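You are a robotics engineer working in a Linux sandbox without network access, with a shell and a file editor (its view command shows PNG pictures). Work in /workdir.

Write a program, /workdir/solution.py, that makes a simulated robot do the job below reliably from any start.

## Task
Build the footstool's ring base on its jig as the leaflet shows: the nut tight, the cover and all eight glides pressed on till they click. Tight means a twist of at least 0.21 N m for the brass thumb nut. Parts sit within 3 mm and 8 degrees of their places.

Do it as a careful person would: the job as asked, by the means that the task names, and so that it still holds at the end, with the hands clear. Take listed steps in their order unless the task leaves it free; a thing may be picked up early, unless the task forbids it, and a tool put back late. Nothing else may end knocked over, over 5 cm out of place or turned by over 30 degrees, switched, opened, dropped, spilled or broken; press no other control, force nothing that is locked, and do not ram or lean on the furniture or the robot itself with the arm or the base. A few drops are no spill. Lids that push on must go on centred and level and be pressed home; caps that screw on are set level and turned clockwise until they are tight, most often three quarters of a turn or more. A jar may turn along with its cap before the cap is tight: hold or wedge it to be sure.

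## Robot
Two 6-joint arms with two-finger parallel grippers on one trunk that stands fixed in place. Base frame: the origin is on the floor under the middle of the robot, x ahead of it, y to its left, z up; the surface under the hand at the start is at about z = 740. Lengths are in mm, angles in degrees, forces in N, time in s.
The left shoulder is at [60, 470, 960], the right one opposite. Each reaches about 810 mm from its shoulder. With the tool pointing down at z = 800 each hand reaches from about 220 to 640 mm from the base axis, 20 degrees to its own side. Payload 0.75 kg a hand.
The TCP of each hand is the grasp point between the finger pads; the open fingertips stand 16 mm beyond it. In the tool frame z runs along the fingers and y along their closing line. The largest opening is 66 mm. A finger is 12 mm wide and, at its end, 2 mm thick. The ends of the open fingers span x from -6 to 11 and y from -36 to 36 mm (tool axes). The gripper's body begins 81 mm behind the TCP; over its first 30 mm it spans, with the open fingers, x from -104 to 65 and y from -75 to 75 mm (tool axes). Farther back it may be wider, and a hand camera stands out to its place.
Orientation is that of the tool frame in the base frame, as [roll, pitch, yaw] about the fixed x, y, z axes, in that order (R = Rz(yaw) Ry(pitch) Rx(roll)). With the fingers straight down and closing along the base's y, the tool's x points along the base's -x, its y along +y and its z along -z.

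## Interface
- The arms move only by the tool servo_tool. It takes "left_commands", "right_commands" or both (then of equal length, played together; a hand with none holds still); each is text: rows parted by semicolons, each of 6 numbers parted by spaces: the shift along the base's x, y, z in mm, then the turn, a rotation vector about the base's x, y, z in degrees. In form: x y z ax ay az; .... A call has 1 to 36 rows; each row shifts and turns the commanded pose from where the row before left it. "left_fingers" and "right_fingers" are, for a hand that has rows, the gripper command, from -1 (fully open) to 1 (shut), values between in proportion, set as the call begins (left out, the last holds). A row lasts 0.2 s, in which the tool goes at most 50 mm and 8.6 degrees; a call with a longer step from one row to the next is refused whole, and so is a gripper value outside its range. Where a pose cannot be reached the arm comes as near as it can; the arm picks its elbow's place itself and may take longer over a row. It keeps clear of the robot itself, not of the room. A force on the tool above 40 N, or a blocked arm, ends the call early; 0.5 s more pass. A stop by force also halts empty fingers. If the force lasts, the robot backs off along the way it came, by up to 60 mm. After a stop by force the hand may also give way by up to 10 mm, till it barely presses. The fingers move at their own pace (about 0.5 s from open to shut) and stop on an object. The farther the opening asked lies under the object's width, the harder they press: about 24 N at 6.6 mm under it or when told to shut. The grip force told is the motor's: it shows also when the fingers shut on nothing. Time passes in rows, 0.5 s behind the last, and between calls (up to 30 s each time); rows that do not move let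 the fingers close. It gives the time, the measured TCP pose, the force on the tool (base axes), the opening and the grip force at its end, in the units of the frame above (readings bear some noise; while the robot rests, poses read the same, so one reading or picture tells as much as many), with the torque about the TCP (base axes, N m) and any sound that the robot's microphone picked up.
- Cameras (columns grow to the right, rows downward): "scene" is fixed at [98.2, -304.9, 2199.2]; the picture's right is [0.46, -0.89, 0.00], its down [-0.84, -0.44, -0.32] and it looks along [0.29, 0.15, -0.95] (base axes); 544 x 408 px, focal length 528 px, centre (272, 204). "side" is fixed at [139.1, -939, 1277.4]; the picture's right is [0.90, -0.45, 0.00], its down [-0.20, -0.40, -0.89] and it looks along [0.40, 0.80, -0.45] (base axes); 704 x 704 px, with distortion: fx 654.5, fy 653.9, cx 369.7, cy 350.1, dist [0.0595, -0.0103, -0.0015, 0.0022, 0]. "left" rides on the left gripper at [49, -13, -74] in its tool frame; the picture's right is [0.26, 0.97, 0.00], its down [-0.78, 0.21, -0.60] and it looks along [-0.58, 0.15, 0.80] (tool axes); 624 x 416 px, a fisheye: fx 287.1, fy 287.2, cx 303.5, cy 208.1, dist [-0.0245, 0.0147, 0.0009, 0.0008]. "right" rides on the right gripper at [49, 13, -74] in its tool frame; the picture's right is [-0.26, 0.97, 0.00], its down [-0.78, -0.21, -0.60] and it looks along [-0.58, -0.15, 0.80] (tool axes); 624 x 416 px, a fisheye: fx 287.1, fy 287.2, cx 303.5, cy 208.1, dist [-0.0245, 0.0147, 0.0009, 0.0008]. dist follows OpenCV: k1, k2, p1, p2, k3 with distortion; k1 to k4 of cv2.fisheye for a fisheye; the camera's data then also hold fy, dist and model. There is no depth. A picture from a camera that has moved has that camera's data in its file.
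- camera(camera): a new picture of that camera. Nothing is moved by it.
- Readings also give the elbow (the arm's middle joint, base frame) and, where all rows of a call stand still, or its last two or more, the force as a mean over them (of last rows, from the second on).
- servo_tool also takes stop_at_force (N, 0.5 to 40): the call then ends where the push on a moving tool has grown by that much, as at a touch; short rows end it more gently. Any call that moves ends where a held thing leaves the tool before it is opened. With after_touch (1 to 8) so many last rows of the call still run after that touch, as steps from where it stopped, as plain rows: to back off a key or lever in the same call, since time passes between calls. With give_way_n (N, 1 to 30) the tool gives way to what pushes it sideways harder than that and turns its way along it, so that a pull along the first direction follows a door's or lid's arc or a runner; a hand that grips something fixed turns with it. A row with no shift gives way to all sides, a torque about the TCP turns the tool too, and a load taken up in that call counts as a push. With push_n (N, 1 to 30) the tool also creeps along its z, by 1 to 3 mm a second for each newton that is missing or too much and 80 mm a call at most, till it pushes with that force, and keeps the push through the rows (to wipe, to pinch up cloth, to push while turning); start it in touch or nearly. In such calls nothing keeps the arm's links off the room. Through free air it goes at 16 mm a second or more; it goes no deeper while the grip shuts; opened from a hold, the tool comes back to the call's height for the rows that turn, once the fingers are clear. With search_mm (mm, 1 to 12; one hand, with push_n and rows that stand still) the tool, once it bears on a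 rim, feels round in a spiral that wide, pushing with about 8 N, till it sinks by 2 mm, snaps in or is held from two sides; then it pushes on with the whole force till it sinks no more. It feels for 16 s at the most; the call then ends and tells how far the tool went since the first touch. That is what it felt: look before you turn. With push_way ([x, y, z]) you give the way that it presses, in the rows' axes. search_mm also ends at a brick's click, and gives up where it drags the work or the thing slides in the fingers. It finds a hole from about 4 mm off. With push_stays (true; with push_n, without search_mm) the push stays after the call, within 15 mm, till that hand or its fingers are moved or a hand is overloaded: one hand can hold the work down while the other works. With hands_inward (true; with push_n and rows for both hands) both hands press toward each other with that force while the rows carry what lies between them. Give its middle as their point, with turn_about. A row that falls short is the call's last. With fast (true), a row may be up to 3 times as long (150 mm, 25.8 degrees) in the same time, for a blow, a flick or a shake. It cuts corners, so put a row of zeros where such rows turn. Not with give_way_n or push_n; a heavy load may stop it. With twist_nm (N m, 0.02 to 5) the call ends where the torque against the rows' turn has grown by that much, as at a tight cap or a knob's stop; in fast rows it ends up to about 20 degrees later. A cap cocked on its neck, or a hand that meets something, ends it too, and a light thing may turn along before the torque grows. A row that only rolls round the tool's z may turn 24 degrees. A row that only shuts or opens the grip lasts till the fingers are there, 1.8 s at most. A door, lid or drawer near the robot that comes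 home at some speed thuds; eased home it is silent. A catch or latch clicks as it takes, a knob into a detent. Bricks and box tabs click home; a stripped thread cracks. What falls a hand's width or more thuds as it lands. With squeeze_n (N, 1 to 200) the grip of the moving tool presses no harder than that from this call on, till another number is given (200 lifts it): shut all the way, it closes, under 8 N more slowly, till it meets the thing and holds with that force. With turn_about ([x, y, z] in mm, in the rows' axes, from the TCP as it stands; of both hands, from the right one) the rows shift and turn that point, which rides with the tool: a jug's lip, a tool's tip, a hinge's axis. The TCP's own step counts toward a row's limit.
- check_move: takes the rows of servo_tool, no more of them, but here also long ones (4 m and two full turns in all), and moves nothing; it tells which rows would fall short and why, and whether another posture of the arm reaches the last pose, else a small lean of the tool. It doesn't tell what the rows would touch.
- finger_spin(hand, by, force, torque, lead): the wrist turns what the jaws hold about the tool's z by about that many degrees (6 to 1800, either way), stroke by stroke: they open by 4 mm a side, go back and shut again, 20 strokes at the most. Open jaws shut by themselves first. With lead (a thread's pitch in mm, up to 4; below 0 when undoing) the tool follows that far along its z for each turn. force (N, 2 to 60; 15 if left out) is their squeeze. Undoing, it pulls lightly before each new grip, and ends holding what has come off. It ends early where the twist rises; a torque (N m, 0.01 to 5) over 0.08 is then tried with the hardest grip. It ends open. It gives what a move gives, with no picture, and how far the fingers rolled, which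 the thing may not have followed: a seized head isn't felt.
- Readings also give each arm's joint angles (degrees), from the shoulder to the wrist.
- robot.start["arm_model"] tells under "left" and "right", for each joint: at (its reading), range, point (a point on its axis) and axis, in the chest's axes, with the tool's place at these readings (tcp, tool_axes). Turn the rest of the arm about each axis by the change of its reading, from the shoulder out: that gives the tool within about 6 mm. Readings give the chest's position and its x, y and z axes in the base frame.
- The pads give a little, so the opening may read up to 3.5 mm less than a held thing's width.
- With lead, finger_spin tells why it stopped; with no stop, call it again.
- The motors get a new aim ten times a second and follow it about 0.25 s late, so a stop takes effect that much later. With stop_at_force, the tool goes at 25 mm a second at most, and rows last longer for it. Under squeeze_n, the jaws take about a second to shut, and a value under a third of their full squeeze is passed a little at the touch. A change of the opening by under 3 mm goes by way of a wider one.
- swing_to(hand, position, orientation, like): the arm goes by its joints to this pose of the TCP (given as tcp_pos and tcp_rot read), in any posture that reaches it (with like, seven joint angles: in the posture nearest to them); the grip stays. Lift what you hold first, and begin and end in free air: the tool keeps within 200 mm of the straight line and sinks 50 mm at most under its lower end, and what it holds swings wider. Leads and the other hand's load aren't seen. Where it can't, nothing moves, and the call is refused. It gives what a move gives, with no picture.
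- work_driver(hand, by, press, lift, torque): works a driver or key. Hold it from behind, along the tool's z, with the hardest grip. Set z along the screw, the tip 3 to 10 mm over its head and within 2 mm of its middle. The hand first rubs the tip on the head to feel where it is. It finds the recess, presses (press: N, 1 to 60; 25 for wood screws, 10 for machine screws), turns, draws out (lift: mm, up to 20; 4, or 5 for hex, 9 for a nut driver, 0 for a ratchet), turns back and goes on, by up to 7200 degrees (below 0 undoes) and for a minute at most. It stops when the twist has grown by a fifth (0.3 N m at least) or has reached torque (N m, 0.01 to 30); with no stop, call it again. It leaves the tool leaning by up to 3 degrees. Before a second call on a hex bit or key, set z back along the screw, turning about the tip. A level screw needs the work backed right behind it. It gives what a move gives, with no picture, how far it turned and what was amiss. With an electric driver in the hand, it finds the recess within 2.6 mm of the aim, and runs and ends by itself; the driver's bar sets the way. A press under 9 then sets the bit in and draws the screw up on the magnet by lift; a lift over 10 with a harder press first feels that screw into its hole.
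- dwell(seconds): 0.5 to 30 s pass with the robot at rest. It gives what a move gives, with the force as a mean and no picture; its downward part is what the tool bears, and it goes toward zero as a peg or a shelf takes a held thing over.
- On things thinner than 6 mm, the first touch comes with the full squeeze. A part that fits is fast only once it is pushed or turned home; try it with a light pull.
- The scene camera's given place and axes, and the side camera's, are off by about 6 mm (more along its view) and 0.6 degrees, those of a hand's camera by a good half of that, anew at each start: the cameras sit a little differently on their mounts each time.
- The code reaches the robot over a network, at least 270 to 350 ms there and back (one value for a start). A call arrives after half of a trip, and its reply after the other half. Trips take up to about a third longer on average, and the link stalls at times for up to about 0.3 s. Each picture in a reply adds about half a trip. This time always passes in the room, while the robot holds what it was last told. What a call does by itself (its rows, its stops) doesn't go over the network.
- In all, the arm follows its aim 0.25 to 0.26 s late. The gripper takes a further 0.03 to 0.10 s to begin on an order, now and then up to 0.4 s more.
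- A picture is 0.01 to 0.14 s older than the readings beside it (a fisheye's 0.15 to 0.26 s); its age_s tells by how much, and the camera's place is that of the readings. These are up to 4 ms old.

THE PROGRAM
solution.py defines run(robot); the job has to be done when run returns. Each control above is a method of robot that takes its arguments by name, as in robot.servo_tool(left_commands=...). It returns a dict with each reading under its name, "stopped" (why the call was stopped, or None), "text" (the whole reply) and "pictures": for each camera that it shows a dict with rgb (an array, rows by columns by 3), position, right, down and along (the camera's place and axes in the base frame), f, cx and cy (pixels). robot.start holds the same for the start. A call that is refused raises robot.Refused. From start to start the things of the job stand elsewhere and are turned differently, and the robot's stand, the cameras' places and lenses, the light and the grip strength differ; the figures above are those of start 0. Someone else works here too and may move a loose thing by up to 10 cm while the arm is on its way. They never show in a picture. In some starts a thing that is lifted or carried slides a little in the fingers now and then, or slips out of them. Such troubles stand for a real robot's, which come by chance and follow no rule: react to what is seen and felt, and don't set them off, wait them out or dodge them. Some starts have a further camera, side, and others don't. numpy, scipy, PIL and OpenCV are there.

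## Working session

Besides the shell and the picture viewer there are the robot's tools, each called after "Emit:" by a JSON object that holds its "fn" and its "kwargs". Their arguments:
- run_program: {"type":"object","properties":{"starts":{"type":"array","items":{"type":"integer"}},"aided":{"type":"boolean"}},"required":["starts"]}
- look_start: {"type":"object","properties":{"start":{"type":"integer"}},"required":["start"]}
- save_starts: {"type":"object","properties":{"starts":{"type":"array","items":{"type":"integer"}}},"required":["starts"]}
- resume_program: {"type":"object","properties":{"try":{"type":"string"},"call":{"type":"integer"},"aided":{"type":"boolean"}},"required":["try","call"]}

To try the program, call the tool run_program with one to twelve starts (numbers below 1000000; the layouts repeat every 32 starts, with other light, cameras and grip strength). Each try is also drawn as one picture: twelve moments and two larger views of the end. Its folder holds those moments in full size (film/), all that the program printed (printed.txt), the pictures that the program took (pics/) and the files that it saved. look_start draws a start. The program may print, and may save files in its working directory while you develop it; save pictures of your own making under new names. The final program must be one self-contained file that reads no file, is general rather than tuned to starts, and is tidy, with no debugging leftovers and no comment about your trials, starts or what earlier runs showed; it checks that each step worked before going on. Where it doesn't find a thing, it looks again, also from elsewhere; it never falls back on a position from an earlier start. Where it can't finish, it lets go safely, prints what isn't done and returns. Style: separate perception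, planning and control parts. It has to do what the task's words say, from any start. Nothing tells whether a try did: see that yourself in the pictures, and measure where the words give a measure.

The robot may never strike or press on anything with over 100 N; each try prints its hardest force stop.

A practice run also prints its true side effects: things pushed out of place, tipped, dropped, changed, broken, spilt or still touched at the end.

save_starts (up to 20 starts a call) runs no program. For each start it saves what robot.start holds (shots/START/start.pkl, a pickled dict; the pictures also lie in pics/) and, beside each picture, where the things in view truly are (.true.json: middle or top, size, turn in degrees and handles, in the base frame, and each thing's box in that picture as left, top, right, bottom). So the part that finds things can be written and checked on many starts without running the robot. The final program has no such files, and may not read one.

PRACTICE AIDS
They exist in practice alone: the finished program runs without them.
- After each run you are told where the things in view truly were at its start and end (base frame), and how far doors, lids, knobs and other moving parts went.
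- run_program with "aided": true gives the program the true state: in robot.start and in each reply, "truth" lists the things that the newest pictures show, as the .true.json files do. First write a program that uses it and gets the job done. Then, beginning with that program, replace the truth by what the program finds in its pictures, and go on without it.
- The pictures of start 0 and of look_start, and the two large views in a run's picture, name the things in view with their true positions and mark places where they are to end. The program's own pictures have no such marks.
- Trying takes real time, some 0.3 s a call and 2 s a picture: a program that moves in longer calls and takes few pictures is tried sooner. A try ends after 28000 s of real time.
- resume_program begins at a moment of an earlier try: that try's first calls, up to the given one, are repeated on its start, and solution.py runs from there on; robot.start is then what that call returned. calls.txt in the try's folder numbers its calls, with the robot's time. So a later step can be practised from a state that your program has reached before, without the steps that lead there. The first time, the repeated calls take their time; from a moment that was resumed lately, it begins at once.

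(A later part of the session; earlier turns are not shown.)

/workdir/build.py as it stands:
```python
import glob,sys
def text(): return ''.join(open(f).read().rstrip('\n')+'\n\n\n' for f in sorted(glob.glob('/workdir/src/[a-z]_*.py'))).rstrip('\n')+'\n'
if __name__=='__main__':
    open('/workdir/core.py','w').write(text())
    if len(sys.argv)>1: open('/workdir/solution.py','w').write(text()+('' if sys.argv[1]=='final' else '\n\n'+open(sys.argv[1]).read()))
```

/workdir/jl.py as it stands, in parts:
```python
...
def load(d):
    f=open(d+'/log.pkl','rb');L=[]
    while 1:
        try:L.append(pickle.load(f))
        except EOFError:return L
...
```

```bash
cd /workdir; grep -n "TOW" runs/033_start75/trace.txt; grep -v track runs/033_start75/trace.txt | head -60 | cut -c1-220; echo; grep -v track runs/032_start75/trace.txt | head -70 | cut -c1-220; cat d_trace.py
```

```text
0 STEP 0 finding the jig and the parts
40 bearings [561.1  24.3 740. ] 5 [('hub', 189, -303, 32, 1, 0), ('gli', 97, -441, 7, 2, 1), ('gli', -138, -463, 7, 0, 1), ('gli', -191, -265, 7, 4, 1), ('gli', -202, 52, 7, 4, 1), ('gli', 0, -213, 17, 9, 1), ('gli', -5,
40 STEP 1 bringing the jig within reach
40 CARRY glide [-202.4   52.2    7.1] 4 True
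43 TROUBLE confirm a glide doesn't lie as it did
43 CARRY glide [-202.4   52.2    7.1] 4 False
49     identify glide 3 0.41 0.41 n190 [-189.4   76.8    2.4] 100
55     identify glide 5 0.91 0.91 n282 [-191.8   81.9    8.4] 1
55 TROUBLE inspect a glide isn't where it was
55 CARRY glide [-191.8   81.9    8.4] 1 True
57   confirmed | true [-192.   81.    7.] t0 y176.0 err [0.3 0.5 1.4] tilt 1
57   grip left glide 2 32 21 [50. 43. 84. -0. 53. 23.]
63   gripped 20.6 22.1 [ 1.8 -2.1 -0.5 -0.3 -0.4 -0.1]
64   put left [-64. 520.   0.] 0 0
66   in hand True | true [-63. 519.  22.] t1 y-151.0 err [-0.6  0.6  0.9] tilt 2
71 SLIDE 156 [-82.2  36.6   0. ]
73   grip left jig 10 38 24 [ 51.  47.  60. -10.  76. -60.]
79   gripped 24.1 22.1 [ 0.4 -0.1 -0.7  0.1 -0.  -0.2]
104   jig at [-80.8  37.3  -0.7   0.1   0.    1.1]
104 STEP 2 the hub into its nest
104 CARRY hub [ 189.8 -303.9   32.9] 1 False
111     identify hub 3 0.66 0.65 n332 [ 189.1 -303.7   34.9] 1
111   inspected | true [ 190. -304.   34.] t0 y-69.0 err [-0.9  0.3  0.9] tilt 1
113   confirmed | true [ 190. -304.   34.] t0 y-69.0 err [ 0.6  1.2 -0.2] tilt 0
113   grip right hub 39 66 55 [ 18.  68.  36. -17.  39.  29.]
119   gripped 54.9 22.1 [ 1.4  0.8  0.5 -0.1 -0.2  0.3]
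120   put right [-80.7  37.3  14. ] 0 11
122   in hand True | true [-75.  55.  77.] t0 y2.0 err [-0.   1.8  0.5] tilt 1
123     at [ 2.3 -1.6 20.7] aim [ 0.  0. 23.] [10.3 12.5 -5.4]
124     at [-1.3 -0.9 16.2] aim [ 0.  0. 18.] [ 3.1  3.6 -1.7]
125     at [-1.3  0.9 17.8] aim [ 0.  0. 14.] [-9.1 -7.8  1.1]
126     at [ 0.1  0.2 15.2] aim [ 0.  0. 15.] [-10.7  -8.8   1. ]
127     at [0.5 0.7 7. ] aim [ 0.  0. -1.] [-5.5 -5.4  7.7]
128     push 2.5 [477.   56.2 805.8] [2.7 2.6 0.5]
129     at [ 1.  -1.1 17.8] aim [ 0.  0. 20.] [ 0.7  0.8 -7.6]
130     at [ 1.6  0.8 17.9] aim [ 0.  0. 15.] [-1.2  0.   2.3]
131     at [ 0.  -1.  13.9] aim [ 0.  0. 16.] [ 9.   9.6 -6.8]
132     at [-0.5  0.1  7.5] aim [0.  0.  3.3] [-5.6 -6.4  2.4]
133    !! None stopped in row 2 (right hand): it sank and bears again, or is held from two sides; the commanded pose is now the measured one []
133     felt [-0.1 -0.3 -7.4  1.2 -0.6 -0.1] {'stopped': 'stopped in row 2 (right hand): it sank and bears again, or is held from two sides; the commanded pose is now the measured one', 'time': 267.9, "right joints allow
133   inserted [-0.6 -0.2  0.1  1.3 -1.1  0.2] 40 [ 47.  55.  62.  36.  28. -49.]
137   sits 1 True [0.4 0.1 0.3] | true [-82.  36.  49.] t0 y1.0 err [0.  1.9 0.4] tilt 0
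137 STEP 3 a leg onto its pins
137 CARRY leg [-55.1 299.2  42.1] 0 True
140   confirmed | true [-55. 299.  42.] t0 y-90.0 err [-0.   0.4 -0.1] tilt 0
140   grip left leg 4 27.4 16.4 [ 16.  35.  91.   4.  52. 105.]
147   gripped 16.3 21.5 [ 0.  -1.2  0.3 -0.1 -0.  -0.2]
148   put left [-96.4  51.7  54.8] 0 19
150   in hand True | true [-142.   92.  110.] t1 y136.0 err [0.2 1.1 0.7] tilt 1
151     at [-0.5 -0.7 30.2] aim [ 0.  0. 31.] [ 8.1 -8.4 -2.2]
152     at [-2.4  1.7 23.8] aim [ 0.  0. 26.] [-3.1  3.6 -1.4]
153     at [ 0.4 -1.3 24.8] aim [ 0.  0. 22.] [-8.2  7.9 -0.7]
154     at [ 1.2 -1.9 24.9] aim [ 0.  0. 23.] [ 2.9 -2.2  0.3]
155     at [-0.8  0.  20.5] aim [ 0.  0. 23.] [ 6.6 -6.6 -3.5]
156     at [ 0.  -0.6  0.6] aim [ 0.  0. -1.] [ 1.1 -1.7  5.8]
156   inserted [ 0.  -0.6  0.6 -0.1 -0.  -0.2] 5 [45. 41. 71. -2. 71.  2.]
160   sits 1 True [1.  0.2 0.7] | true [-141.   94.   80.] t0 y136.0 err [ 0.1  0.7 -0.2] tilt 1
160 STEP 4 a leg onto its pins
160 CARRY leg [-119.2  393.3   20.9] 27 True
162   confirmed | true [-119.  393.   20.] t28 y82.0 err [ 0.9  0.7 -0.2] tilt 29

0 STEP 0 finding the jig and the parts
40 bearings [561.3  24.3 740. ] 5 [('hub', 189, -304, 33, 1, 0), ('gli', 97, -441, 7, 2, 1), ('gli', -139, -463, 7, 0, 1), ('gli', -191, -265, 7, 5, 1), ('gli', -202, 52, 7, 4, 1), ('gli', 0, -213, 17, 9, 1), ('gli', -5,
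40 STEP 1 bringing the jig within reach
40 CARRY glide [-202.4   52.3    7.1] 4 True
43   confirmed | true [-203.   52.    7.] t0 y172.0 err [1.1 0.6 0.4] tilt 3
43   grip left glide 18 32 21 [ 61.  46.  81. -21.  55. -73.]
49   gripped 21.1 22.1 [ 1.1 -1.6 -0.  -0.3 -0.2 -0.5]
50   put left [-64. 520.   0.] 0 0
52   in hand True | true [-61. 521.  23.] t2 y-82.0 err [0.3 0.8 0.4] tilt 5
57 SLIDE 156 [-82.2  36.6   0. ]
59   grip left jig 10 38 24 [ 51.  47.  60. -10.  76. -60.]
65   gripped 23.6 21.7 [-0.5 -0.7 -2.3 -0.1  0.  -0.3]
90   jig at [-83.4  36.2  -0.4   0.    0.2   0.5]
90 STEP 2 the hub into its nest
90 CARRY hub [ 189.4 -304.    33.5] 1 False
97     identify hub 3 0.68 0.68 n334 [ 189.5 -303.2   34. ] 1
97   inspected | true [ 190. -304.   34.] t0 y-69.0 err [-0.5  0.8  0. ] tilt 1
99 TROUBLE confirm a hub doesn't lie as it did
99 CARRY hub [ 189.5 -303.2   34. ] 1 False
105     identify hub 3 0.27 0.27 n321 [ 214.8 -318.3   26. ] 85
111     identify hub 5 0.63 0.61 n560 [ 235.8 -323.5   35.2] 1
111 TROUBLE inspect a hub isn't where it was
111 CARRY hub [ 235.8 -323.5   35.2] 1 False
115     identify hub 2 0.68 0.68 n226 [ 236.2 -323.1   34.6] 1
115   inspected | true [ 238. -324.   34.] t0 y-86.0 err [-1.8  0.9  0.6] tilt 1
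115 TROUBLE carry no hand gets at the hub
115 CARRY hub [ 236.2 -323.1   34.6] 1 False
119     identify hub 2 0.65 0.68 n220 [ 236.1 -323.5   35.3] 1
119   inspected | true [ 238. -324.   34.] t0 y-86.0 err [-1.9  0.5  1.3] tilt 1
119 TROUBLE carry no hand gets at the hub
119 CARRY hub [ 236.1 -323.5   35.3] 1 False
123     identify hub 2 0.64 0.66 n228 [ 236.  -323.2   35.2] 1
123   inspected | true [ 238. -324.   34.] t0 y-86.0 err [-2.   0.8  1.2] tilt 1
123 TROUBLE carry no hand gets at the hub
123 SEARCH
161     identify hub 5 0.75 0.67 n511 [ 237.3 -324.3   32.8] 1
161     identify glide 5 0.89 0.89 n155 [-191.8 -265.7    7.2] 1
161     identify glide 4 0.81 0.81 n128 [-139.  -463.9    6.7] 5
161     identify glide 5 0.90 0.90 n173 [  97.6 -441.4    5.8] 1
161     identify glide 5 0.88 0.88 n165 [-64.6 518.8   8.2] 4
161     identify glide 5 0.85 0.85 n202 [  -0.4 -212.7   16.5] 3
161     identify glide 5 0.85 0.85 n193 [ -74.3 -309.8   15.8] 1
161     identify glide 5 0.88 0.88 n193 [   4.2 -313.3   14.6] 1
161     identify glide 5 0.87 0.87 n178 [  -5.5 -353.7   13.9] 3
161     identify thumb nut 5 0.75 0.76 n195 [ -59.3 -481.5    4. ] 4
161     identify leg 5 0.85 0.82 n306 [ -9.1 353.7  18.2] 26
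161     identify leg 5 0.85 0.83 n318 [113.5 323.6  13.1] 15
161     identify leg 5 0.82 0.81 n273 [-55.  299.1  42.2] 1
161     identify leg 5 0.82 0.78 n305 [-119.2  393.1   21. ] 28
161     identify clamp disc 5 0.65 0.74 n420 [  83.1 -354.4   17.4] 1
161     identify cover 4 0.80 0.80 n243 [-196.9 -368.5    9.3] 1
161 [('hub', 237, -324, 32, 1, 0), ('gli', -191, -265, 7, 1, 1), ('gli', -138, -463, 7, 5, 1), ('gli', 97, -441, 7, 1, 1), ('gli', -64, 518, 8, 4, 1), ('gli', 0, -212, 16, 3, 1), ('gli', -74, -309, 16, 1, 1), ('gli', 4, 
161 CARRY hub [ 237.3 -324.3   32.8] 1 False
165     identify hub 2 0.64 0.64 n223 [ 235.8 -324.    35.4] 1
165   inspected | true [ 238. -324.   34.] t0 y-86.0 err [-2.2 -0.   1.4] tilt 1
165 TROUBLE carry no hand gets at the hub
165 SLIDE 156.03979976260925 [0. 0. 0.]
168   grip left jig 10 38 24 [ 56.  32.  88. -10.  64. -52.]
174   gripped 24.1 21.7 [ 0.4  0.9 -1.2 -0.2  0.  -0.2]
197   jig at [-0.7  5.  -0.   0.1  0.3  2.4]
import pickle,time,traceback,copy
np.set_printoptions(precision=1,suppress=True,linewidth=200)
_NAMES={'stool leg':LEG,'stool hub':HUB,'clamp disc':DISC,'brass thumb nut':NUT,'hub cover':COVER,'ring glide':GLIDE}
_SH={s.name:s for s in(JIG,CLUTTER,TRAY,RACK,LEAFLET,*PARTS)}
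_LOG=open('trace.txt','w');_JL=open('log.pkl','wb');_print=print;_S={'n':0,'pics':0,'truth':None,'tr':[]}
def log(*a):_print(_S['n'],*a,file=_LOG,flush=True)
class _R:
    def __init__(s,r):s.r=r;s.start=r.start;s.Refused=r.Refused
    def __getattr__(s,name):
        def f(**k):
            r=getattr(s.r,name)(**k);_S['n']+=1
            if name!='camera':pickle.dump((_S['n'],k,{x:y for x,y in r.items() if x not in('pictures','text','truth')},{a.side:(a.aim,0,0) for a in _S['job'].arms}),_JL);_JL.flush()
            if name=='camera':_S['truth']=r.get('truth');_S['pics']+=1;_S['data']=r['pictures'][k['camera']]
            elif r.get('heard') or r['stopped'] or any('reach' in x for x in r):log('   !!',r.get('heard'),r['stopped'],[(x,r[x]) for x in r if 'reach' in x])
            return r
        return f
def _truth(part):
    B=_S['job'].arms.bench;T=[t for t in _S['truth'] or [] if _NAMES.get(t['name']) is part.shape]
    if not T or _S.get('J') is None:return ''
    c=apply(inverse(B.home),part.middle)+_S['J'];t=min(T,key=lambda t:norm(t['centre']-c));return f"| true {vec(*t['centre'])-_S['J']} t{t['tilt']} y{t['yaw']} err {c-t['centre']} tilt {tilt_of(part.frame):.0f}"
def _rel(p):return apply(inverse(_S['job'].arms.bench.home),p)
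def _state():
    j=_S['job'];B=j.arms.bench;P=lambda L:[(t.shape.name,t.frame,t.sure) for t in L]
    return dict(home=B.home,fix=P(B.fixtures),fitted=P(B.fitted),loose=P(B.loose),mounts=j.eyes.mounts,J=_S.get('J'),step=_S.get('step'),
      arms={a.side:(a.linkage.errors,0,a.q,a.width,B.loose.index(a.load) if a.load else None,a.grasp,a.aim,0) for a in j.arms})
def _wrap(cls,name,before=None,after=None):
    f=getattr(cls,name)
    def g(*a,**k):
        m=before(*a,**k) if before else None
        try:r=f(*a,**k)
        except Trouble as t:
            if not hasattr(t,'told'):t.told=1;log('TROUBLE',name,t);_S['tr'].append(f"{_S['n']}:{t}"[:70])
            raise
        if after:after(r,m,*a,**k)
        return r
    setattr(cls,name,g)
_track=track
def track(thing,doubt,pictures,others):
    f=_track(thing,doubt,pictures,others);log('    track',thing.shape.name,f'{f.share:.2f} {f.detail:.2f} n{f.count}',step_between(np.eye(4),inverse(doubt.about)@f.frame@inverse(thing.frame)@doubt.about));return f
_identify=identify
def identify(g,p,o):
    f=_identify(g,p,o)
    if _S['job'].bench:log('    identify',g.shape.name,len(p),f'{f.share:.2f} {f.detail:.2f} n{f.count}',_rel(apply(f.frame,g.shape.middle)),round(tilt_of(f.frame)))
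    return f
def _shot(r,m,e,arm):
    d=dict(_S['data']);d['rgb']=cv2.imencode('.png',d['rgb'])[1];pickle.dump((arm.side,d,_S['truth'],_state()),open(f"s{_S['n']:04d}.pkl",'wb'))
    for t in _S['truth'] or []:
        if t['name']=='clamp disc' and _S.get('J') is None:_S['J']=vec(*t['centre'])+(-83,355,-19)
_wrap(Eyes,'shot',None,_shot)
_wrap(Eyes,'get_bearings',None,lambda r,m,e:log('bearings',e.bench.home[:3,3],len(e.bench.fixtures),[(t.shape.name[:3],*map(int,_rel(t.middle)),round(tilt_of(t.frame)),int(t.sure)) for t in e.bench.loose]))
_wrap(Eyes,'inspect',None,lambda r,m,e,p:log('  inspected',_truth(p)))
_wrap(Eyes,'confirm',None,lambda r,m,e,p,a:log('  confirmed',_truth(p)))
_wrap(Eyes,'search_bench',lambda e,t:log('SEARCH'),lambda r,m,e,t:log([(t.shape.name[:3],*map(int,_rel(t.middle)),round(tilt_of(t.frame)),int(t.sure)) for t in e.bench.loose]))
_wrap(Eyes,'check_grasp',None,lambda r,m,e,a,p:log('  in hand',r,_truth(a.load)))
_wrap(Eyes,'sits_right',None,lambda r,m,e,p,s,pic:log('  sits',len(pic),r,vec(*misfit(p,s),tilt_of(p.frame)),_truth(p)))
_wrap(Eyes,'find_jig_again',None,lambda r,m,e:log('  jig at',step_between(e.bench.home,e.bench.jig.frame)))
_wrap(Hands,'carry',lambda h,p,s:log('CARRY',p.shape.name,_rel(p.middle),round(tilt_of(p.frame)),p.sure))
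_wrap(Hands,'grip',lambda h,a,s,t,o,w:log('  grip',a.side,s.shape.name,round(180-tilt_of(t)),o,w,a.linkage.joints(t).round()),lambda r,m,h,a,s,t,o,w:log('  gripped',a.width,a.reading('finger_force'),step_between(t,a.tool)))
_wrap(Hands,'put',lambda h,a,w,s:log('  put',a.side,_rel(s.frame[:3,3]),round(tilt_of(s.frame)),s.depth))
_wrap(Hands,'insert',lambda h,a,t,d:_S.update(goal=t),lambda r,m,h,a,t,d:(log('  inserted',step_between(t,a.tool),round(180-tilt_of(t)),a.q.round()),_S.update(goal=None)))
_wrap(Hands,'press_home',lambda h,p:log('  press home'),lambda r,m,h,p:log('  pressed',p.clicked))
_wrap(Hands,'hand_over',lambda h,g,o:log('  hand over',g.side,g.linkage.joints(o.tool).round()))
_wrap(Hands,'lay_down',lambda h,a:log('  lay down'))
_wrap(Arm,'touch_down',lambda a,f:a.tool,lambda r,m,a,f:log('  touched down',f,step_between(m,a.tool),a.reading('contact_force')))
_wrap(Hands,'tow',lambda h,p:log('TOW'))
_wrap(Hands,'withdraw',lambda h,a,o:_S.update(goal=None))
_wrap(Hands,'slide_jig',lambda h,a,g:log('SLIDE',a,_rel(g[:3,3])))
_wrap(Arm,'feel_for_hole',lambda a:a.tool,lambda r,m,a:(log('    felt',step_between(m,a.tool),{k:v for k,v in a.reply.items() if not k.startswith(('left_','right_','chest','pic','text','truth'))}),_S['tr'].append(f"{_S['n']}:felt")))
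_wrap(Arm,'push',None,lambda r,m,a,f:log('    push',f,a.tool[:3,3],a.reading('contact_force')))
_wrap(Arm,'move',None,lambda r,m,a,g,*x,**k:_S.get('goal') is not None and log('    at',step_between(_S['goal'],a.tool)[:3],'aim',step_between(_S['goal'],g)[:3],a.reading('contact_force')))
_wrap(NutRunner,'stroke',None,lambda r,m,n:log('  stroke',r,round(n.turned),n.twist(),n.arm.width,n.arm.reading('contact_force'),step_between(n.tool(n.spin(),n.turned),n.arm.tool)))
_wrap(NutRunner,'tighten',None,lambda r,m,n:(log('  tighten',round(r,2),round(n.turned),n.arm.width),_S.update(nut=(round(float(r),2),round(n.turned)))))
for _n in('fit','fasten_nut','draw_jig_near','return_jig','look_over','begin'):_wrap(Job,_n)
_wrap(Eyes,'review',lambda e,p,s:log('  REVIEW',p.shape.name),lambda r,m,e,p,s:log('  reviewed',r))
_wrap(Eyes,'displaced',lambda e,p:log('  LOOK OVER'),lambda r,m,e,p:(log('  displaced',[x.shape.name for x in r]),r and _S['tr'].append(f"{_S['n']}:displaced {len(r)}")))
_wrap(Eyes,'check_boards',lambda e,p,pic:log('  tight'))
def _restore(job,d):
    T=lambda L:[Thing(_SH[n],f,s) for n,f,s in L];B=Bench(d['home']);B.fixtures=T(d['fix']);B.jig=B.fixtures[0];B.fitted=T(d['fitted']);B.loose=T(d['loose']);_S['J']=d['J']
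    for t in B.fitted:t.clicked=True
    job.arms.bench=job.bench=B;job.eyes.mounts=d['mounts'];job.hands=Hands(job.arms,job.eyes)
    for a in job.arms:e,_,q,w,l,g,a.aim,_=d['arms'][a.side];a.linkage=Linkage(a.side,e)
def run(robot):
    job=_S['job']=Job(_R(robot));steps=job.steps();first=0;t0=time.process_time();cfg=eval(open('/workdir/cfg.txt').read())
    if robot.start['time']>0:d=pickle.load(open(cfg['resume'],'rb'));_restore(job,d);first=d['step'];_S['n']=int(cfg['resume'][-8:-4])
    Job.TRIES=cfg.get('tries',9)
    try:
        for k in range(first,min(len(steps),cfg.get('stop',99))):
            _S['step']=k
            if k:pickle.dump(_state(),open(f"step{k:02d}_{_S['n']:04d}.pkl",'wb'))
            if k in cfg.get('exp',{}):exec(open('/workdir/'+cfg['exp'][k]).read(),{**globals(),'job':job,'B':job.bench,'A':job.arms,'cfg':cfg})
            log('STEP',k,steps[k][0]);job.persist(steps[k][1])
        _print('DONE',end=' ')
    except Trouble as t:_print('GAVE UP at',k,end=' ')
    except Exception:_print(traceback.format_exc()[-700:]);log(traceback.format_exc())
    _S['step']=20;pickle.dump(_state(),open(f"step20_{_S['n']:04d}.pkl",'wb'));job.finish();_print(_S['n'],'calls',_S['pics'],'pics',round(time.process_time()-t0),'cpu',_S.get('nut'),_S['tr'][:12])
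```

```bash
cd /workdir; python3 - <<'E'
import pickle
d=pickle.load(open('runs/032_start75/step20_0165.pkl','rb'));d['step']=2
pickle.dump(d,open('runs/032_start75/step02_0165.pkl','wb'))
E
echo "{'tries':6,'resume':'/workdir/runs/032_start75/step02_0165.pkl','stop':3}" > cfg.txt
```

```text
(no output)
```

Emit:
{"fn": "resume_program", "kwargs": {"try": "032_start75", "call": 165, "aided": true}}

```text
start 75: the program ran to its end; ended at 510 s after 81 calls; force stops 0; side effects: none; picture: runs/034_start75/film.png
truly, at the start (base frame, mm): stool leg middle [445.0, 417.0, 760.0], turned 82.0 degrees; stool leg middle [509.0, 323.0, 782.0], turned -90.0 degrees; stool leg middle [555.0, 377.0, 758.0], turned 94.0 degrees; stool leg middle [677.0, 348.0, 752.0], turned -124.0 degrees; stool hub middle [754.0, -280.0, 774.0], turned -69.0 degrees; clamp disc middle [647.0, -331.0, 759.0], turned -90.0 degrees; brass thumb nut middle [504.0, -458.0, 746.0], turned -119.0 degrees; hub cover middle [367.0, -345.0, 750.0], turned 61.0 degrees; ring glide middle [558.0, -330.0, 756.0], turned 78.0 degrees; ring glide middle [661.0, -418.0, 747.0], turned -96.0 degrees; ring glide middle [568.0, -290.0, 756.0], turned -84.0 degrees; ring glide middle [490.0, -286.0, 756.0], turned -2.0 degrees; ring glide middle [361.0, 76.0, 747.0], turned 172.0 degrees; ring glide middle [372.0, -242.0, 747.0], turned -41.0 degrees; ring glide middle [426.0, -440.0, 747.0], turned -139.0 degrees; ring glide middle [564.0, -189.0, 756.0], turned 171.0 degrees
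truly, at the end (base frame, mm): stool leg middle [445.0, 417.0, 760.0], turned 82.0 degrees; stool leg middle [509.0, 323.0, 782.0], turned -90.0 degrees; stool leg middle [555.0, 377.0, 758.0], turned 94.0 degrees; stool leg middle [677.0, 348.0, 752.0], turned -124.0 degrees; stool hub middle [563.0, 27.0, 789.0], turned -87.0 degrees; clamp disc middle [647.0, -331.0, 759.0], turned -90.0 degrees; brass thumb nut middle [504.0, -458.0, 746.0], turned -119.0 degrees; hub cover middle [367.0, -345.0, 750.0], turned 61.0 degrees; ring glide middle [558.0, -330.0, 756.0], turned 78.0 degrees; ring glide middle [661.0, -418.0, 747.0], turned -96.0 degrees; ring glide middle [568.0, -290.0, 756.0], turned -84.0 degrees; ring glide middle [490.0, -286.0, 756.0], turned -2.0 degrees; ring glide middle [500.0, 543.0, 747.0], turned -82.0 degrees; ring glide middle [372.0, -242.0, 747.0], turned -41.0 degrees; ring glide middle [426.0, -440.0, 747.0], turned -139.0 degrees; ring glide middle [564.0, -189.0, 756.0], turned 171.0 degrees
DONE 246 calls 13 pics 12 cpu None ['171:no hand gets at the hub']
```

```bash
cd /workdir; grep -v track runs/034_start75/trace.txt | head -50 | cut -c1-200
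```

```text
165 STEP 2 the hub into its nest
165 CARRY hub [ 235.8 -324.    35.4] 1 False
171     identify hub 3 0.62 0.62 n340 [ 235.1 -323.4   35.9] 1
171   inspected | true [ 238. -324.   34.] t0 y-86.0 err [-2.9  0.6  1.9] tilt 1
171 TROUBLE carry no hand gets at the hub
171 TOW
173   confirmed | true [ 238. -324.   34.] t0 y-86.0 err [-0.   1.8  0. ] tilt 0
173   grip right hub 53 19 6.2 [13. 69. 36.  1. 21.  1.]
179   gripped 6.9 22.1 [ 0.6 -0.7  0.4 -0.1 -0.2  0.2]
184 CARRY hub [ 194.4 -333.    34. ] 0 False
190     identify hub 3 0.63 0.61 n336 [ 194.2 -334.6   34. ] 1
190   inspected | true [ 195. -336.   34.] t0 y-87.0 err [-0.8  1.4 -0. ] tilt 1
192   confirmed | true [ 195. -336.   34.] t0 y-87.0 err [ 0.3  2.1 -0.6] tilt 0
192   grip right hub 39 66 55 [ 10.  66.  40.  14.  35. -20.]
198   gripped 54.9 21.9 [ 1.  -0.  -0.4  0.  -0.2  0.2]
199   put right [-83.3  36.2  14.3] 0 11
201   in hand True | true [-68.  43.  72.] t1 y-89.0 err [0.1 1.1 1.1] tilt 0
202     at [ 5.1 -1.2 24.7] aim [ 0.  0. 23.] [ 9.8 15.4 -6.3]
203     at [ 1.7 -0.3 19.7] aim [ 0.  0. 18.] [ 2.   1.2 -0.4]
204     at [ 0.9  0.9 18.5] aim [ 0.  0. 14.] [1.5 1.9 0.9]
205     at [-0.3 -0.8 14.1] aim [ 0.  0. 15.] [ -7.9 -13.5   0.1]
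206     at [-0.6 -0.2  0.1] aim [ 0.  0. -1.] [-4.2 -7.2  2.7]
206   inserted [-0.6 -0.2  0.1 -0.4 -0.   0.1] 39 [ 58.  59.  52. -34.  42.  60.]
210   sits 1 True [ 0.2 -0.1  0.2] | true [-84.  36.  49.] t0 y-90.0 err [0.7 0.5 0.7] tilt 0
210 SLIDE 155.86180163873746 [0. 0. 0.]
213   grip left jig 10 38 24 [ 56.  32.  88. -10.  63. -52.]
219   gripped 23.7 22.0 [-0.  -0.9  0.4  0.   0.1 -0. ]
245   jig at [-0.   2.8 -0.2  0.1  0.   2.8]
```

```bash
cd /workdir; echo "{'tries':6}" > cfg.txt; python3 build.py final; python3 -c "import solution; print(solution.run)"; grep -n "open(\|truth\|pickle" solution.py | head; head -30 solution.py
```

```text
<function run at 0x7fd1348dd300>
import os

os.environ.setdefault("OPENBLAS_NUM_THREADS", "1")  # the matrices are small

import functools
import itertools
import re
from dataclasses import dataclass

import cv2
import numpy as np
from scipy.interpolate import CubicSpline
from scipy.optimize import least_squares
from scipy.spatial import ConvexHull, cKDTree
from scipy.spatial.transform import Rotation


class Trouble(Exception):
    """A step went wrong. Looking again and starting it anew may mend it."""


class NoWay(Trouble):
    """An arm has no clear path."""


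class OutOfReach(Trouble):
    """No hand gets at a part where it lies."""


class NoRoom(Trouble):
```

Emit:
{"fn": "run_program", "kwargs": {"starts": [100,101,102,103,104,105,106,107]}}

```text
start 100: the program ran to its end; ended at 1566 s after 695 calls; force stops 0; side effects: none; picture: runs/035_start100/film.png
truly, at the start (base frame, mm): stool leg middle [336.0, 283.0, 749.0], turned -97.0 degrees; stool leg middle [658.0, 345.0, 754.0], turned -5.0 degrees; stool leg middle [513.0, 324.0, 782.0], turned -91.0 degrees; stool leg middle [607.0, 236.0, 755.0], turned -140.0 degrees; stool hub middle [631.0, -193.0, 783.0], turned 123.0 degrees; clamp disc middle [597.0, -331.0, 759.0], turned -90.0 degrees; brass thumb nut middle [542.0, -258.0, 755.0], turned -136.0 degrees; hub cover middle [750.0, -240.0, 750.0], turned 11.0 degrees; ring glide middle [400.0, -326.0, 756.0], turned 110.0 degrees; ring glide middle [742.0, -366.0, 747.0], turned 104.0 degrees; ring glide middle [383.0, -255.0, 756.0], turned -172.0 degrees; ring glide middle [556.0, -153.0, 752.0], turned -152.0 degrees; ring glide middle [525.0, -448.0, 747.0], turned -170.0 degrees; ring glide middle [473.0, -438.0, 747.0], turned -175.0 degrees; ring glide middle [396.0, -434.0, 747.0], turned -95.0 degrees; ring glide middle [338.0, -240.0, 747.0], turned -73.0 degrees
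truly, at the end (base frame, mm): stool leg middle [457.0, -32.0, 820.0], turned -132.0 degrees; stool leg middle [576.0, -28.0, 820.0], turned -42.0 degrees; stool leg middle [452.0, 86.0, 820.0], turned 138.0 degrees; stool leg middle [571.0, 92.0, 820.0], turned 48.0 degrees; stool hub middle [515.0, 29.0, 789.0], turned 91.0 degrees; clamp disc middle [514.0, 29.0, 809.0], turned 31.0 degrees; brass thumb nut middle [515.0, 29.0, 819.0], turned 156.0 degrees; hub cover middle [515.0, 29.0, 824.0], turned 24.0 degrees; ring glide middle [417.0, -78.0, 853.0], turned 118.0 degrees; ring glide middle [660.0, 35.0, 853.0], turned 176.0 degrees; ring glide middle [508.0, 174.0, 853.0], turned -162.0 degrees; ring glide middle [613.0, 136.0, 853.0], turned -92.0 degrees; ring glide middle [408.0, 127.0, 853.0], turned -171.0 degrees; ring glide middle [621.0, -69.0, 853.0], turned -176.0 degrees; ring glide middle [370.0, 23.0, 853.0], turned -144.0 degrees; ring glide middle [521.0, -116.0, 853.0], turned -151.0 degrees
The ring base is built.

start 101: the program ran to its end; ended at 1414 s after 609 calls; force stops 0; side effects: none; picture: runs/035_start101/film.png
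truly, at the start (base frame, mm): stool leg middle [623.0, 345.0, 750.0], turned -49.0 degrees; stool leg middle [357.0, 451.0, 756.0], turned -105.0 degrees; stool leg middle [469.0, 373.0, 782.0], turned -90.0 degrees; stool leg middle [357.0, 252.0, 752.0], turned -179.0 degrees; stool hub middle [577.0, -197.0, 783.0], turned -172.0 degrees; clamp disc middle [547.0, -281.0, 759.0], turned -90.0 degrees; brass thumb nut middle [660.0, -288.0, 746.0], turned -166.0 degrees; hub cover middle [324.0, -367.0, 750.0], turned -177.0 degrees; ring glide middle [359.0, -262.0, 756.0], turned 41.0 degrees; ring glide middle [519.0, -399.0, 747.0], turned 60.0 degrees; ring glide middle [470.0, -335.0, 756.0], turned 37.0 degrees; ring glide middle [378.0, -407.0, 747.0], turned -88.0 degrees; ring glide middle [390.0, -117.0, 751.0], turned -178.0 degrees; ring glide middle [311.0, -287.0, 756.0], turned 89.0 degrees; ring glide middle [272.0, -192.0, 747.0], turned 91.0 degrees; ring glide middle [484.0, -201.0, 756.0], turned -24.0 degrees
truly, at the end (base frame, mm): stool leg middle [404.0, 14.0, 820.0], turned -134.0 degrees; stool leg middle [524.0, 134.0, 820.0], turned 45.0 degrees; stool leg middle [404.0, 134.0, 820.0], turned 136.0 degrees; stool leg middle [524.0, 15.0, 820.0], turned -44.0 degrees; stool hub middle [464.0, 74.0, 789.0], turned -91.0 degrees; clamp disc middle [463.0, 74.0, 809.0], turned 21.0 degrees; brass thumb nut middle [464.0, 74.0, 819.0], turned 161.0 degrees; hub cover middle [464.0, 74.0, 824.0], turned -48.0 degrees; ring glide middle [464.0, -71.0, 853.0], turned -55.0 degrees; ring glide middle [566.0, 177.0, 853.0], turned -171.0 degrees; ring glide middle [566.0, -28.0, 853.0], turned 156.0 degrees; ring glide middle [464.0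, 219.0, 853.0], turned -179.0 degrees; ring glide middle [609.0, 74.0, 853.0], turned 55.0 degrees; ring glide middle [361.0, -28.0, 853.0], turned -137.0 degrees; ring glide middle [319.0, 74.0, 853.0], turned -69.0 degrees; ring glide middle [361.0, 177.0, 853.0], turned 63.0 degrees
The ring base is built.

start 102: the program ran to its end; ended at 1796 s after 878 calls; force stops 0; side effects: none; picture: runs/035_start102/film.png
truly, at the start (base frame, mm): stool leg middle [412.0, 421.0, 761.0], turned -90.0 degrees; stool leg middle [476.0, 433.0, 759.0], turned 97.0 degrees; stool leg middle [586.0, 420.0, 757.0], turned 72.0 degrees; stool leg middle [703.0, 379.0, 749.0], turned 136.0 degrees; stool hub middle [657.0, -176.0, 781.0], turned -43.0 degrees; clamp disc middle [597.0, -281.0, 759.0], turned -90.0 degrees; brass thumb nut middle [502.0, -395.0, 746.0], turned -136.0 degrees; hub cover middle [331.0, -208.0, 750.0], turned 55.0 degrees; ring glide middle [367.0, -362.0, 747.0], turned -81.0 degrees; ring glide middle [528.0, -273.0, 756.0], turned -61.0 degrees; ring glide middle [499.0, -193.0, 756.0], turned 101.0 degrees; ring glide middle [557.0, -118.0, 752.0], turned 137.0 degrees; ring glide middle [553.0, -225.0, 756.0], turned -39.0 degrees; ring glide middle [650.0, -363.0, 747.0], turned -74.0 degrees; ring glide middle [316.0, -84.0, 747.0], turned -60.0 degrees; ring glide middle [460.0, -289.0, 756.0], turned 155.0 degrees
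truly, at the end (base frame, mm): stool leg middle [452.0, 135.0, 820.0], turned 136.0 degrees; stool leg middle [453.0, 16.0, 820.0], turned -133.0 degrees; stool leg middle [571.0, 18.0, 820.0], turned -44.0 degrees; stool leg middle [571.0, 137.0, 820.0], turned 46.0 degrees; stool hub middle [512.0, 76.0, 789.0], turned 0.0 degrees; clamp disc middle [513.0, 77.0, 809.0], turned 148.0 degrees; brass thumb nut middle [512.0, 76.0, 819.0], turned -20.0 degrees; hub cover middle [512.0, 76.0, 824.0], turned -51.0 degrees; ring glide middle [367.0, 74.0, 853.0], turned 91.0 degrees; ring glide middle [408.0, 177.0, 853.0], turned -18.0 degrees; ring glide middle [616.0, -25.0, 853.0], turned -176.0 degrees; ring glide middle [613.0, 180.0, 853.0], turned 121.0 degrees; ring glide middle [509.0, 221.0, 854.0], turned -94.0 degrees; ring glide middle [657.0, 79.0, 853.0], turned 24.0 degrees; ring glide middle [411.0, -28.0, 853.0], turned -2.0 degrees; ring glide middle [514.0, -69.0, 853.0], turned -47.0 degrees
The ring base is built.

start 103: the program ran to its end; ended at 1544 s after 665 calls; force stops 0; side effects: none; picture: runs/035_start103/film.png
truly, at the start (base frame, mm): stool leg middle [349.0, 367.0, 754.0], turned -51.0 degrees; stool leg middle [457.0, 331.0, 782.0], turned -93.0 degrees; stool leg middle [517.0, 328.0, 782.0], turned -93.0 degrees; stool leg middle [656.0, 375.0, 755.0], turned 23.0 degrees; stool hub middle [791.0, -322.0, 774.0], turned 164.0 degrees; clamp disc middle [597.0, -331.0, 759.0], turned -90.0 degrees; brass thumb nut middle [433.0, -344.0, 755.0], turned 74.0 degrees; hub cover middle [655.0, -424.0, 750.0], turned 100.0 degrees; ring glide middle [608.0, -161.0, 751.0], turned -1.0 degrees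; ring glide middle [515.0, -218.0, 756.0], turned -133.0 degrees; ring glide middle [317.0, -264.0, 747.0], turned -134.0 degrees; ring glide middle [300.0, -62.0, 747.0], turned 84.0 degrees; ring glide middle [530.0, -453.0, 747.0], turned -165.0 degrees; ring glide middle [327.0, -373.0, 747.0], turned -68.0 degrees; ring glide middle [386.0, -433.0, 747.0], turned -110.0 degrees; ring glide middle [711.0, -290.0, 747.0], turned 1.0 degrees
truly, at the end (base frame, mm): stool leg middle [578.0, -28.0, 820.0], turned -42.0 degrees; stool leg middle [454.0, 86.0, 820.0], turned 138.0 degrees; stool leg middle [573.0, 91.0, 820.0], turned 48.0 degrees; stool leg middle [459.0, -33.0, 820.0], turned -132.0 degrees; stool hub middle [516.0, 29.0, 789.0], turned 91.0 degrees; clamp disc middle [516.0, 30.0, 809.0], turned 30.0 degrees; brass thumb nut middle [516.0, 29.0, 819.0], turned -64.0 degrees; hub cover middle [516.0, 29.0, 824.0], turned 164.0 degrees; ring glide middle [614.0, 135.0, 853.0], turned 134.0 degrees; ring glide middle [409.0, 127.0, 853.0], turned -19.0 degrees; ring glide middle [522.0, -116.0, 853.0], turned 90.0 degrees; ring glide middle [418.0, -78.0, 853.0], turned -25.0 degrees; ring glide middle [510.0, 174.0, 853.0], turned 158.0 degrees; ring glide middle [371.0, 23.0, 853.0], turned -154.0 degrees; ring glide middle [622.0, -70.0, 853.0], turned -128.0 degrees; ring glide middle [661.0, 35.0, 853.0], turned -14.0 degrees
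The ring base is built.

start 104: the program ran to its end; ended at 1326 s after 582 calls; force stops 0; side effects: none; picture: runs/035_start104/film.png
truly, at the start (base frame, mm): stool leg middle [262.0, 473.0, 752.0], turned -90.0 degrees; stool leg middle [387.0, 504.0, 753.0], turned -64.0 degrees; stool leg middle [469.0, 436.0, 782.0], turned -83.0 degrees; stool leg middle [572.0, 442.0, 755.0], turned -21.0 degrees; stool hub middle [547.0, -131.0, 783.0], turned -90.0 degrees; clamp disc middle [547.0, -231.0, 759.0], turned -90.0 degrees; brass thumb nut middle [302.0, -78.0, 752.0], turned 86.0 degrees; hub cover middle [378.0, -80.0, 759.0], turned 166.0 degrees; ring glide middle [371.0, -351.0, 747.0], turned 29.0 degrees; ring glide middle [276.0, -144.0, 747.0], turned 75.0 degrees; ring glide middle [274.0, -251.0, 747.0], turned -120.0 degrees; ring glide middle [369.0, -276.0, 756.0], turned -57.0 degrees; ring glide middle [563.0, -342.0, 747.0], turned 163.0 degrees; ring glide middle [375.0, -204.0, 756.0], turned -79.0 degrees; ring glide middle [631.0, -71.0, 747.0], turned 147.0 degrees; ring glide middle [619.0, -152.0, 747.0], turned -118.0 degrees
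truly, at the end (base frame, mm): stool leg middle [523.0, 64.0, 820.0], turned -44.0 degrees; stool leg middle [405.0, 65.0, 820.0], turned -135.0 degrees; stool leg middle [405.0, 184.0, 820.0], turned 135.0 degrees; stool leg middle [523.0, 184.0, 820.0], turned 45.0 degrees; stool hub middle [464.0, 124.0, 789.0], turned -92.0 degrees; clamp disc middle [465.0, 125.0, 809.0], turned -7.0 degrees; brass thumb nut middle [464.0, 124.0, 819.0], turned -122.0 degrees; hub cover middle [464.0, 124.0, 824.0], turned 57.0 degrees; ring glide middle [361.0, 227.0, 853.0], turned -68.0 degrees; ring glide middle [319.0, 124.0, 853.0], turned -42.0 degrees; ring glide middle [464.0, -21.0, 853.0], turned 141.0 degrees; ring glide middle [567.0, 21.0, 853.0], turned 165.0 degrees; ring glide middle [464.0, 269.0, 853.0], turned -24.0 degrees; ring glide middle [361.0, 21.0, 853.0], turned 87.0 degrees; ring glide middle [609.0, 124.0, 853.0], turned 162.0 degrees; ring glide middle [567.0, 227.0, 853.0], turned -35.0 degrees
The ring base is built.

start 105: the program ran to its end; ended at 1260 s after 558 calls; force stops 0; side effects: none; picture: runs/035_start105/film.png
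truly, at the start (base frame, mm): stool leg middle [460.0, 397.0, 782.0], turned -97.0 degrees; stool leg middle [335.0, 388.0, 755.0], turned 166.0 degrees; stool leg middle [613.0, 377.0, 752.0], turned -153.0 degrees; stool leg middle [525.0, 376.0, 782.0], turned -88.0 degrees; stool hub middle [484.0, -174.0, 783.0], turned -100.0 degrees; clamp disc middle [547.0, -281.0, 759.0], turned -90.0 degrees; brass thumb nut middle [448.0, -370.0, 746.0], turned -132.0 degrees; hub cover middle [303.0, -332.0, 756.0], turned -131.0 degrees; ring glide middle [330.0, -131.0, 756.0], turned 110.0 degrees; ring glide middle [618.0, -175.0, 747.0], turned -162.0 degrees; ring glide middle [410.0, -136.0, 756.0], turned 97.0 degrees; ring glide middle [394.0, -423.0, 747.0], turned -34.0 degrees; ring glide middle [443.0, -257.0, 756.0], turned -77.0 degrees; ring glide middle [632.0, -265.0, 747.0], turned -156.0 degrees; ring glide middle [337.0, -203.0, 756.0], turned -13.0 degrees; ring glide middle [271.0, -174.0, 747.0], turned 175.0 degrees
truly, at the end (base frame, mm): stool leg middle [405.0, 134.0, 820.0], turned 135.0 degrees; stool leg middle [405.0, 14.0, 820.0], turned -134.0 degrees; stool leg middle [523.0, 14.0, 820.0], turned -45.0 degrees; stool leg middle [524.0, 134.0, 820.0], turned 45.0 degrees; stool hub middle [464.0, 74.0, 789.0], turned -92.0 degrees; clamp disc middle [465.0, 74.0, 809.0], turned 21.0 degrees; brass thumb nut middle [464.0, 74.0, 819.0], turned -173.0 degrees; hub cover middle [464.0, 74.0, 824.0], turned 81.0 degrees; ring glide middle [464.0, -71.0, 853.0], turned 62.0 degrees; ring glide middle [609.0, 74.0, 853.0], turned -96.0 degrees; ring glide middle [567.0, -29.0, 853.0], turned 92.0 degrees; ring glide middle [464.0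, 219.0, 853.0], turned -79.0 degrees; ring glide middle [361.0, 177.0, 853.0], turned 75.0 degrees; ring glide middle [567.0, 177.0, 853.0], turned 81.0 degrees; ring glide middle [361.0, -28.0, 853.0], turned 149.0 degrees; ring glide middle [319.0, 74.0, 853.0], turned 12.0 degrees
The ring base is built.

start 106: the program ran to its end; ended at 1311 s after 596 calls; force stops 0; side effects: none; picture: runs/035_start106/film.png
truly, at the start (base frame, mm): stool leg middle [293.0, 368.0, 752.0], turned -98.0 degrees; stool leg middle [409.0, 323.0, 782.0], turned -90.0 degrees; stool leg middle [580.0, 283.0, 755.0], turned -28.0 degrees; stool leg middle [599.0, 388.0, 755.0], turned 31.0 degrees; stool hub middle [377.0, -374.0, 783.0], turned 71.0 degrees; clamp disc middle [547.0, -331.0, 759.0], turned -90.0 degrees; brass thumb nut middle [696.0, -343.0, 746.0], turned 163.0 degrees; hub cover middle [437.0, -460.0, 750.0], turned 108.0 degrees; ring glide middle [363.0, -308.0, 756.0], turned 141.0 degrees; ring glide middle [267.0, -77.0, 747.0], turned -26.0 degrees; ring glide middle [513.0, -222.0, 756.0], turned -88.0 degrees; ring glide middle [280.0, -265.0, 747.0], turned -154.0 degrees; ring glide middle [637.0, -315.0, 747.0], turned -139.0 degrees; ring glide middle [450.0, -363.0, 756.0], turned 78.0 degrees; ring glide middle [276.0, -340.0, 747.0], turned -36.0 degrees; ring glide middle [497.0, -473.0, 747.0], turned 7.0 degrees
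truly, at the end (base frame, mm): stool leg middle [524.0, -32.0, 820.0], turned -44.0 degrees; stool leg middle [404.0, 86.0, 820.0], turned 136.0 degrees; stool leg middle [404.0, -33.0, 820.0], turned -134.0 degrees; stool leg middle [523.0, 87.0, 820.0], turned 46.0 degrees; stool hub middle [464.0, 27.0, 789.0], turned -1.0 degrees; clamp disc middle [463.0, 27.0, 809.0], turned -130.0 degrees; brass thumb nut middle [464.0, 27.0, 819.0], turned -171.0 degrees; hub cover middle [464.0, 27.0, 824.0], turned -83.0 degrees; ring glide middle [567.0, -75.0, 853.0], turned 68.0 degrees; ring glide middle [362.0, -77.0, 853.0], turned 13.0 degrees; ring glide middle [609.0, 28.0, 853.0], turned -92.0 degrees; ring glide middle [319.0, 25.0, 853.0], turned 116.0 degrees; ring glide middle [565.0, 130.0, 853.0], turned -168.0 degrees; ring glide middle [360.0, 128.0, 853.0], turned -144.0 degrees; ring glide middle [465.0, -118.0, 853.0], turned -115.0 degrees; ring glide middle [462.0, 172.0, 853.0], turned 0.0 degrees
The ring base is built.

start 107: the program ran to its end; ended at 1581 s after 698 calls; force stops 0; side effects: none; picture: runs/035_start107/film.png
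truly, at the start (base frame, mm): stool leg middle [445.0, 417.0, 760.0], turned 82.0 degrees; stool leg middle [509.0, 323.0, 782.0], turned -90.0 degrees; stool leg middle [555.0, 377.0, 758.0], turned 94.0 degrees; stool leg middle [677.0, 347.0, 752.0], turned -124.0 degrees; stool hub middle [754.0, -281.0, 774.0], turned -69.0 degrees; clamp disc middle [647.0, -331.0, 759.0], turned -90.0 degrees; brass thumb nut middle [504.0, -458.0, 746.0], turned -119.0 degrees; hub cover middle [367.0, -345.0, 750.0], turned 61.0 degrees; ring glide middle [558.0, -330.0, 756.0], turned 78.0 degrees; ring glide middle [661.0, -418.0, 747.0], turned -96.0 degrees; ring glide middle [568.0, -290.0, 756.0], turned -84.0 degrees; ring glide middle [490.0, -286.0, 756.0], turned -2.0 degrees; ring glide middle [361.0, 76.0, 747.0], turned 172.0 degrees; ring glide middle [372.0, -242.0, 747.0], turned -41.0 degrees; ring glide middle [425.0, -441.0, 747.0], turned -139.0 degrees; ring glide middle [564.0, -189.0, 756.0], turned 171.0 degrees
truly, at the end (base frame, mm): stool leg middle [620.0, 94.0, 820.0], turned 50.0 degrees; stool leg middle [502.0, 86.0, 820.0], turned 140.0 degrees; stool leg middle [629.0, -24.0, 820.0], turned -40.0 degrees; stool leg middle [510.0, -33.0, 820.0], turned -130.0 degrees; stool hub middle [566.0, 30.0, 789.0], turned 3.0 degrees; clamp disc middle [566.0, 31.0, 809.0], turned -113.0 degrees; brass thumb nut middle [566.0, 30.0, 819.0], turned -167.0 degrees; hub cover middle [566.0, 30.0, 824.0], turned 39.0 degrees; ring glide middle [554.0, 175.0, 853.0], turned -91.0 degrees; ring glide middle [710.0, 42.0, 853.0], turned 6.0 degrees; ring glide middle [676.0, -64.0, 853.0], turned -66.0 degrees; ring glide middle [472.0, -80.0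, 853.0], turned -121.0 degrees; ring glide middle [456.0, 125.0, 853.0], turned -135.0 degrees; ring glide middle [577.0, -114.0, 853.0], turned 170.0 degrees; ring glide middle [421.0, 19.0, 853.0], turned 166.0 degrees; ring glide middle [660.0, 141.0, 853.0], turned -171.0 degrees
The ring base is built.
```

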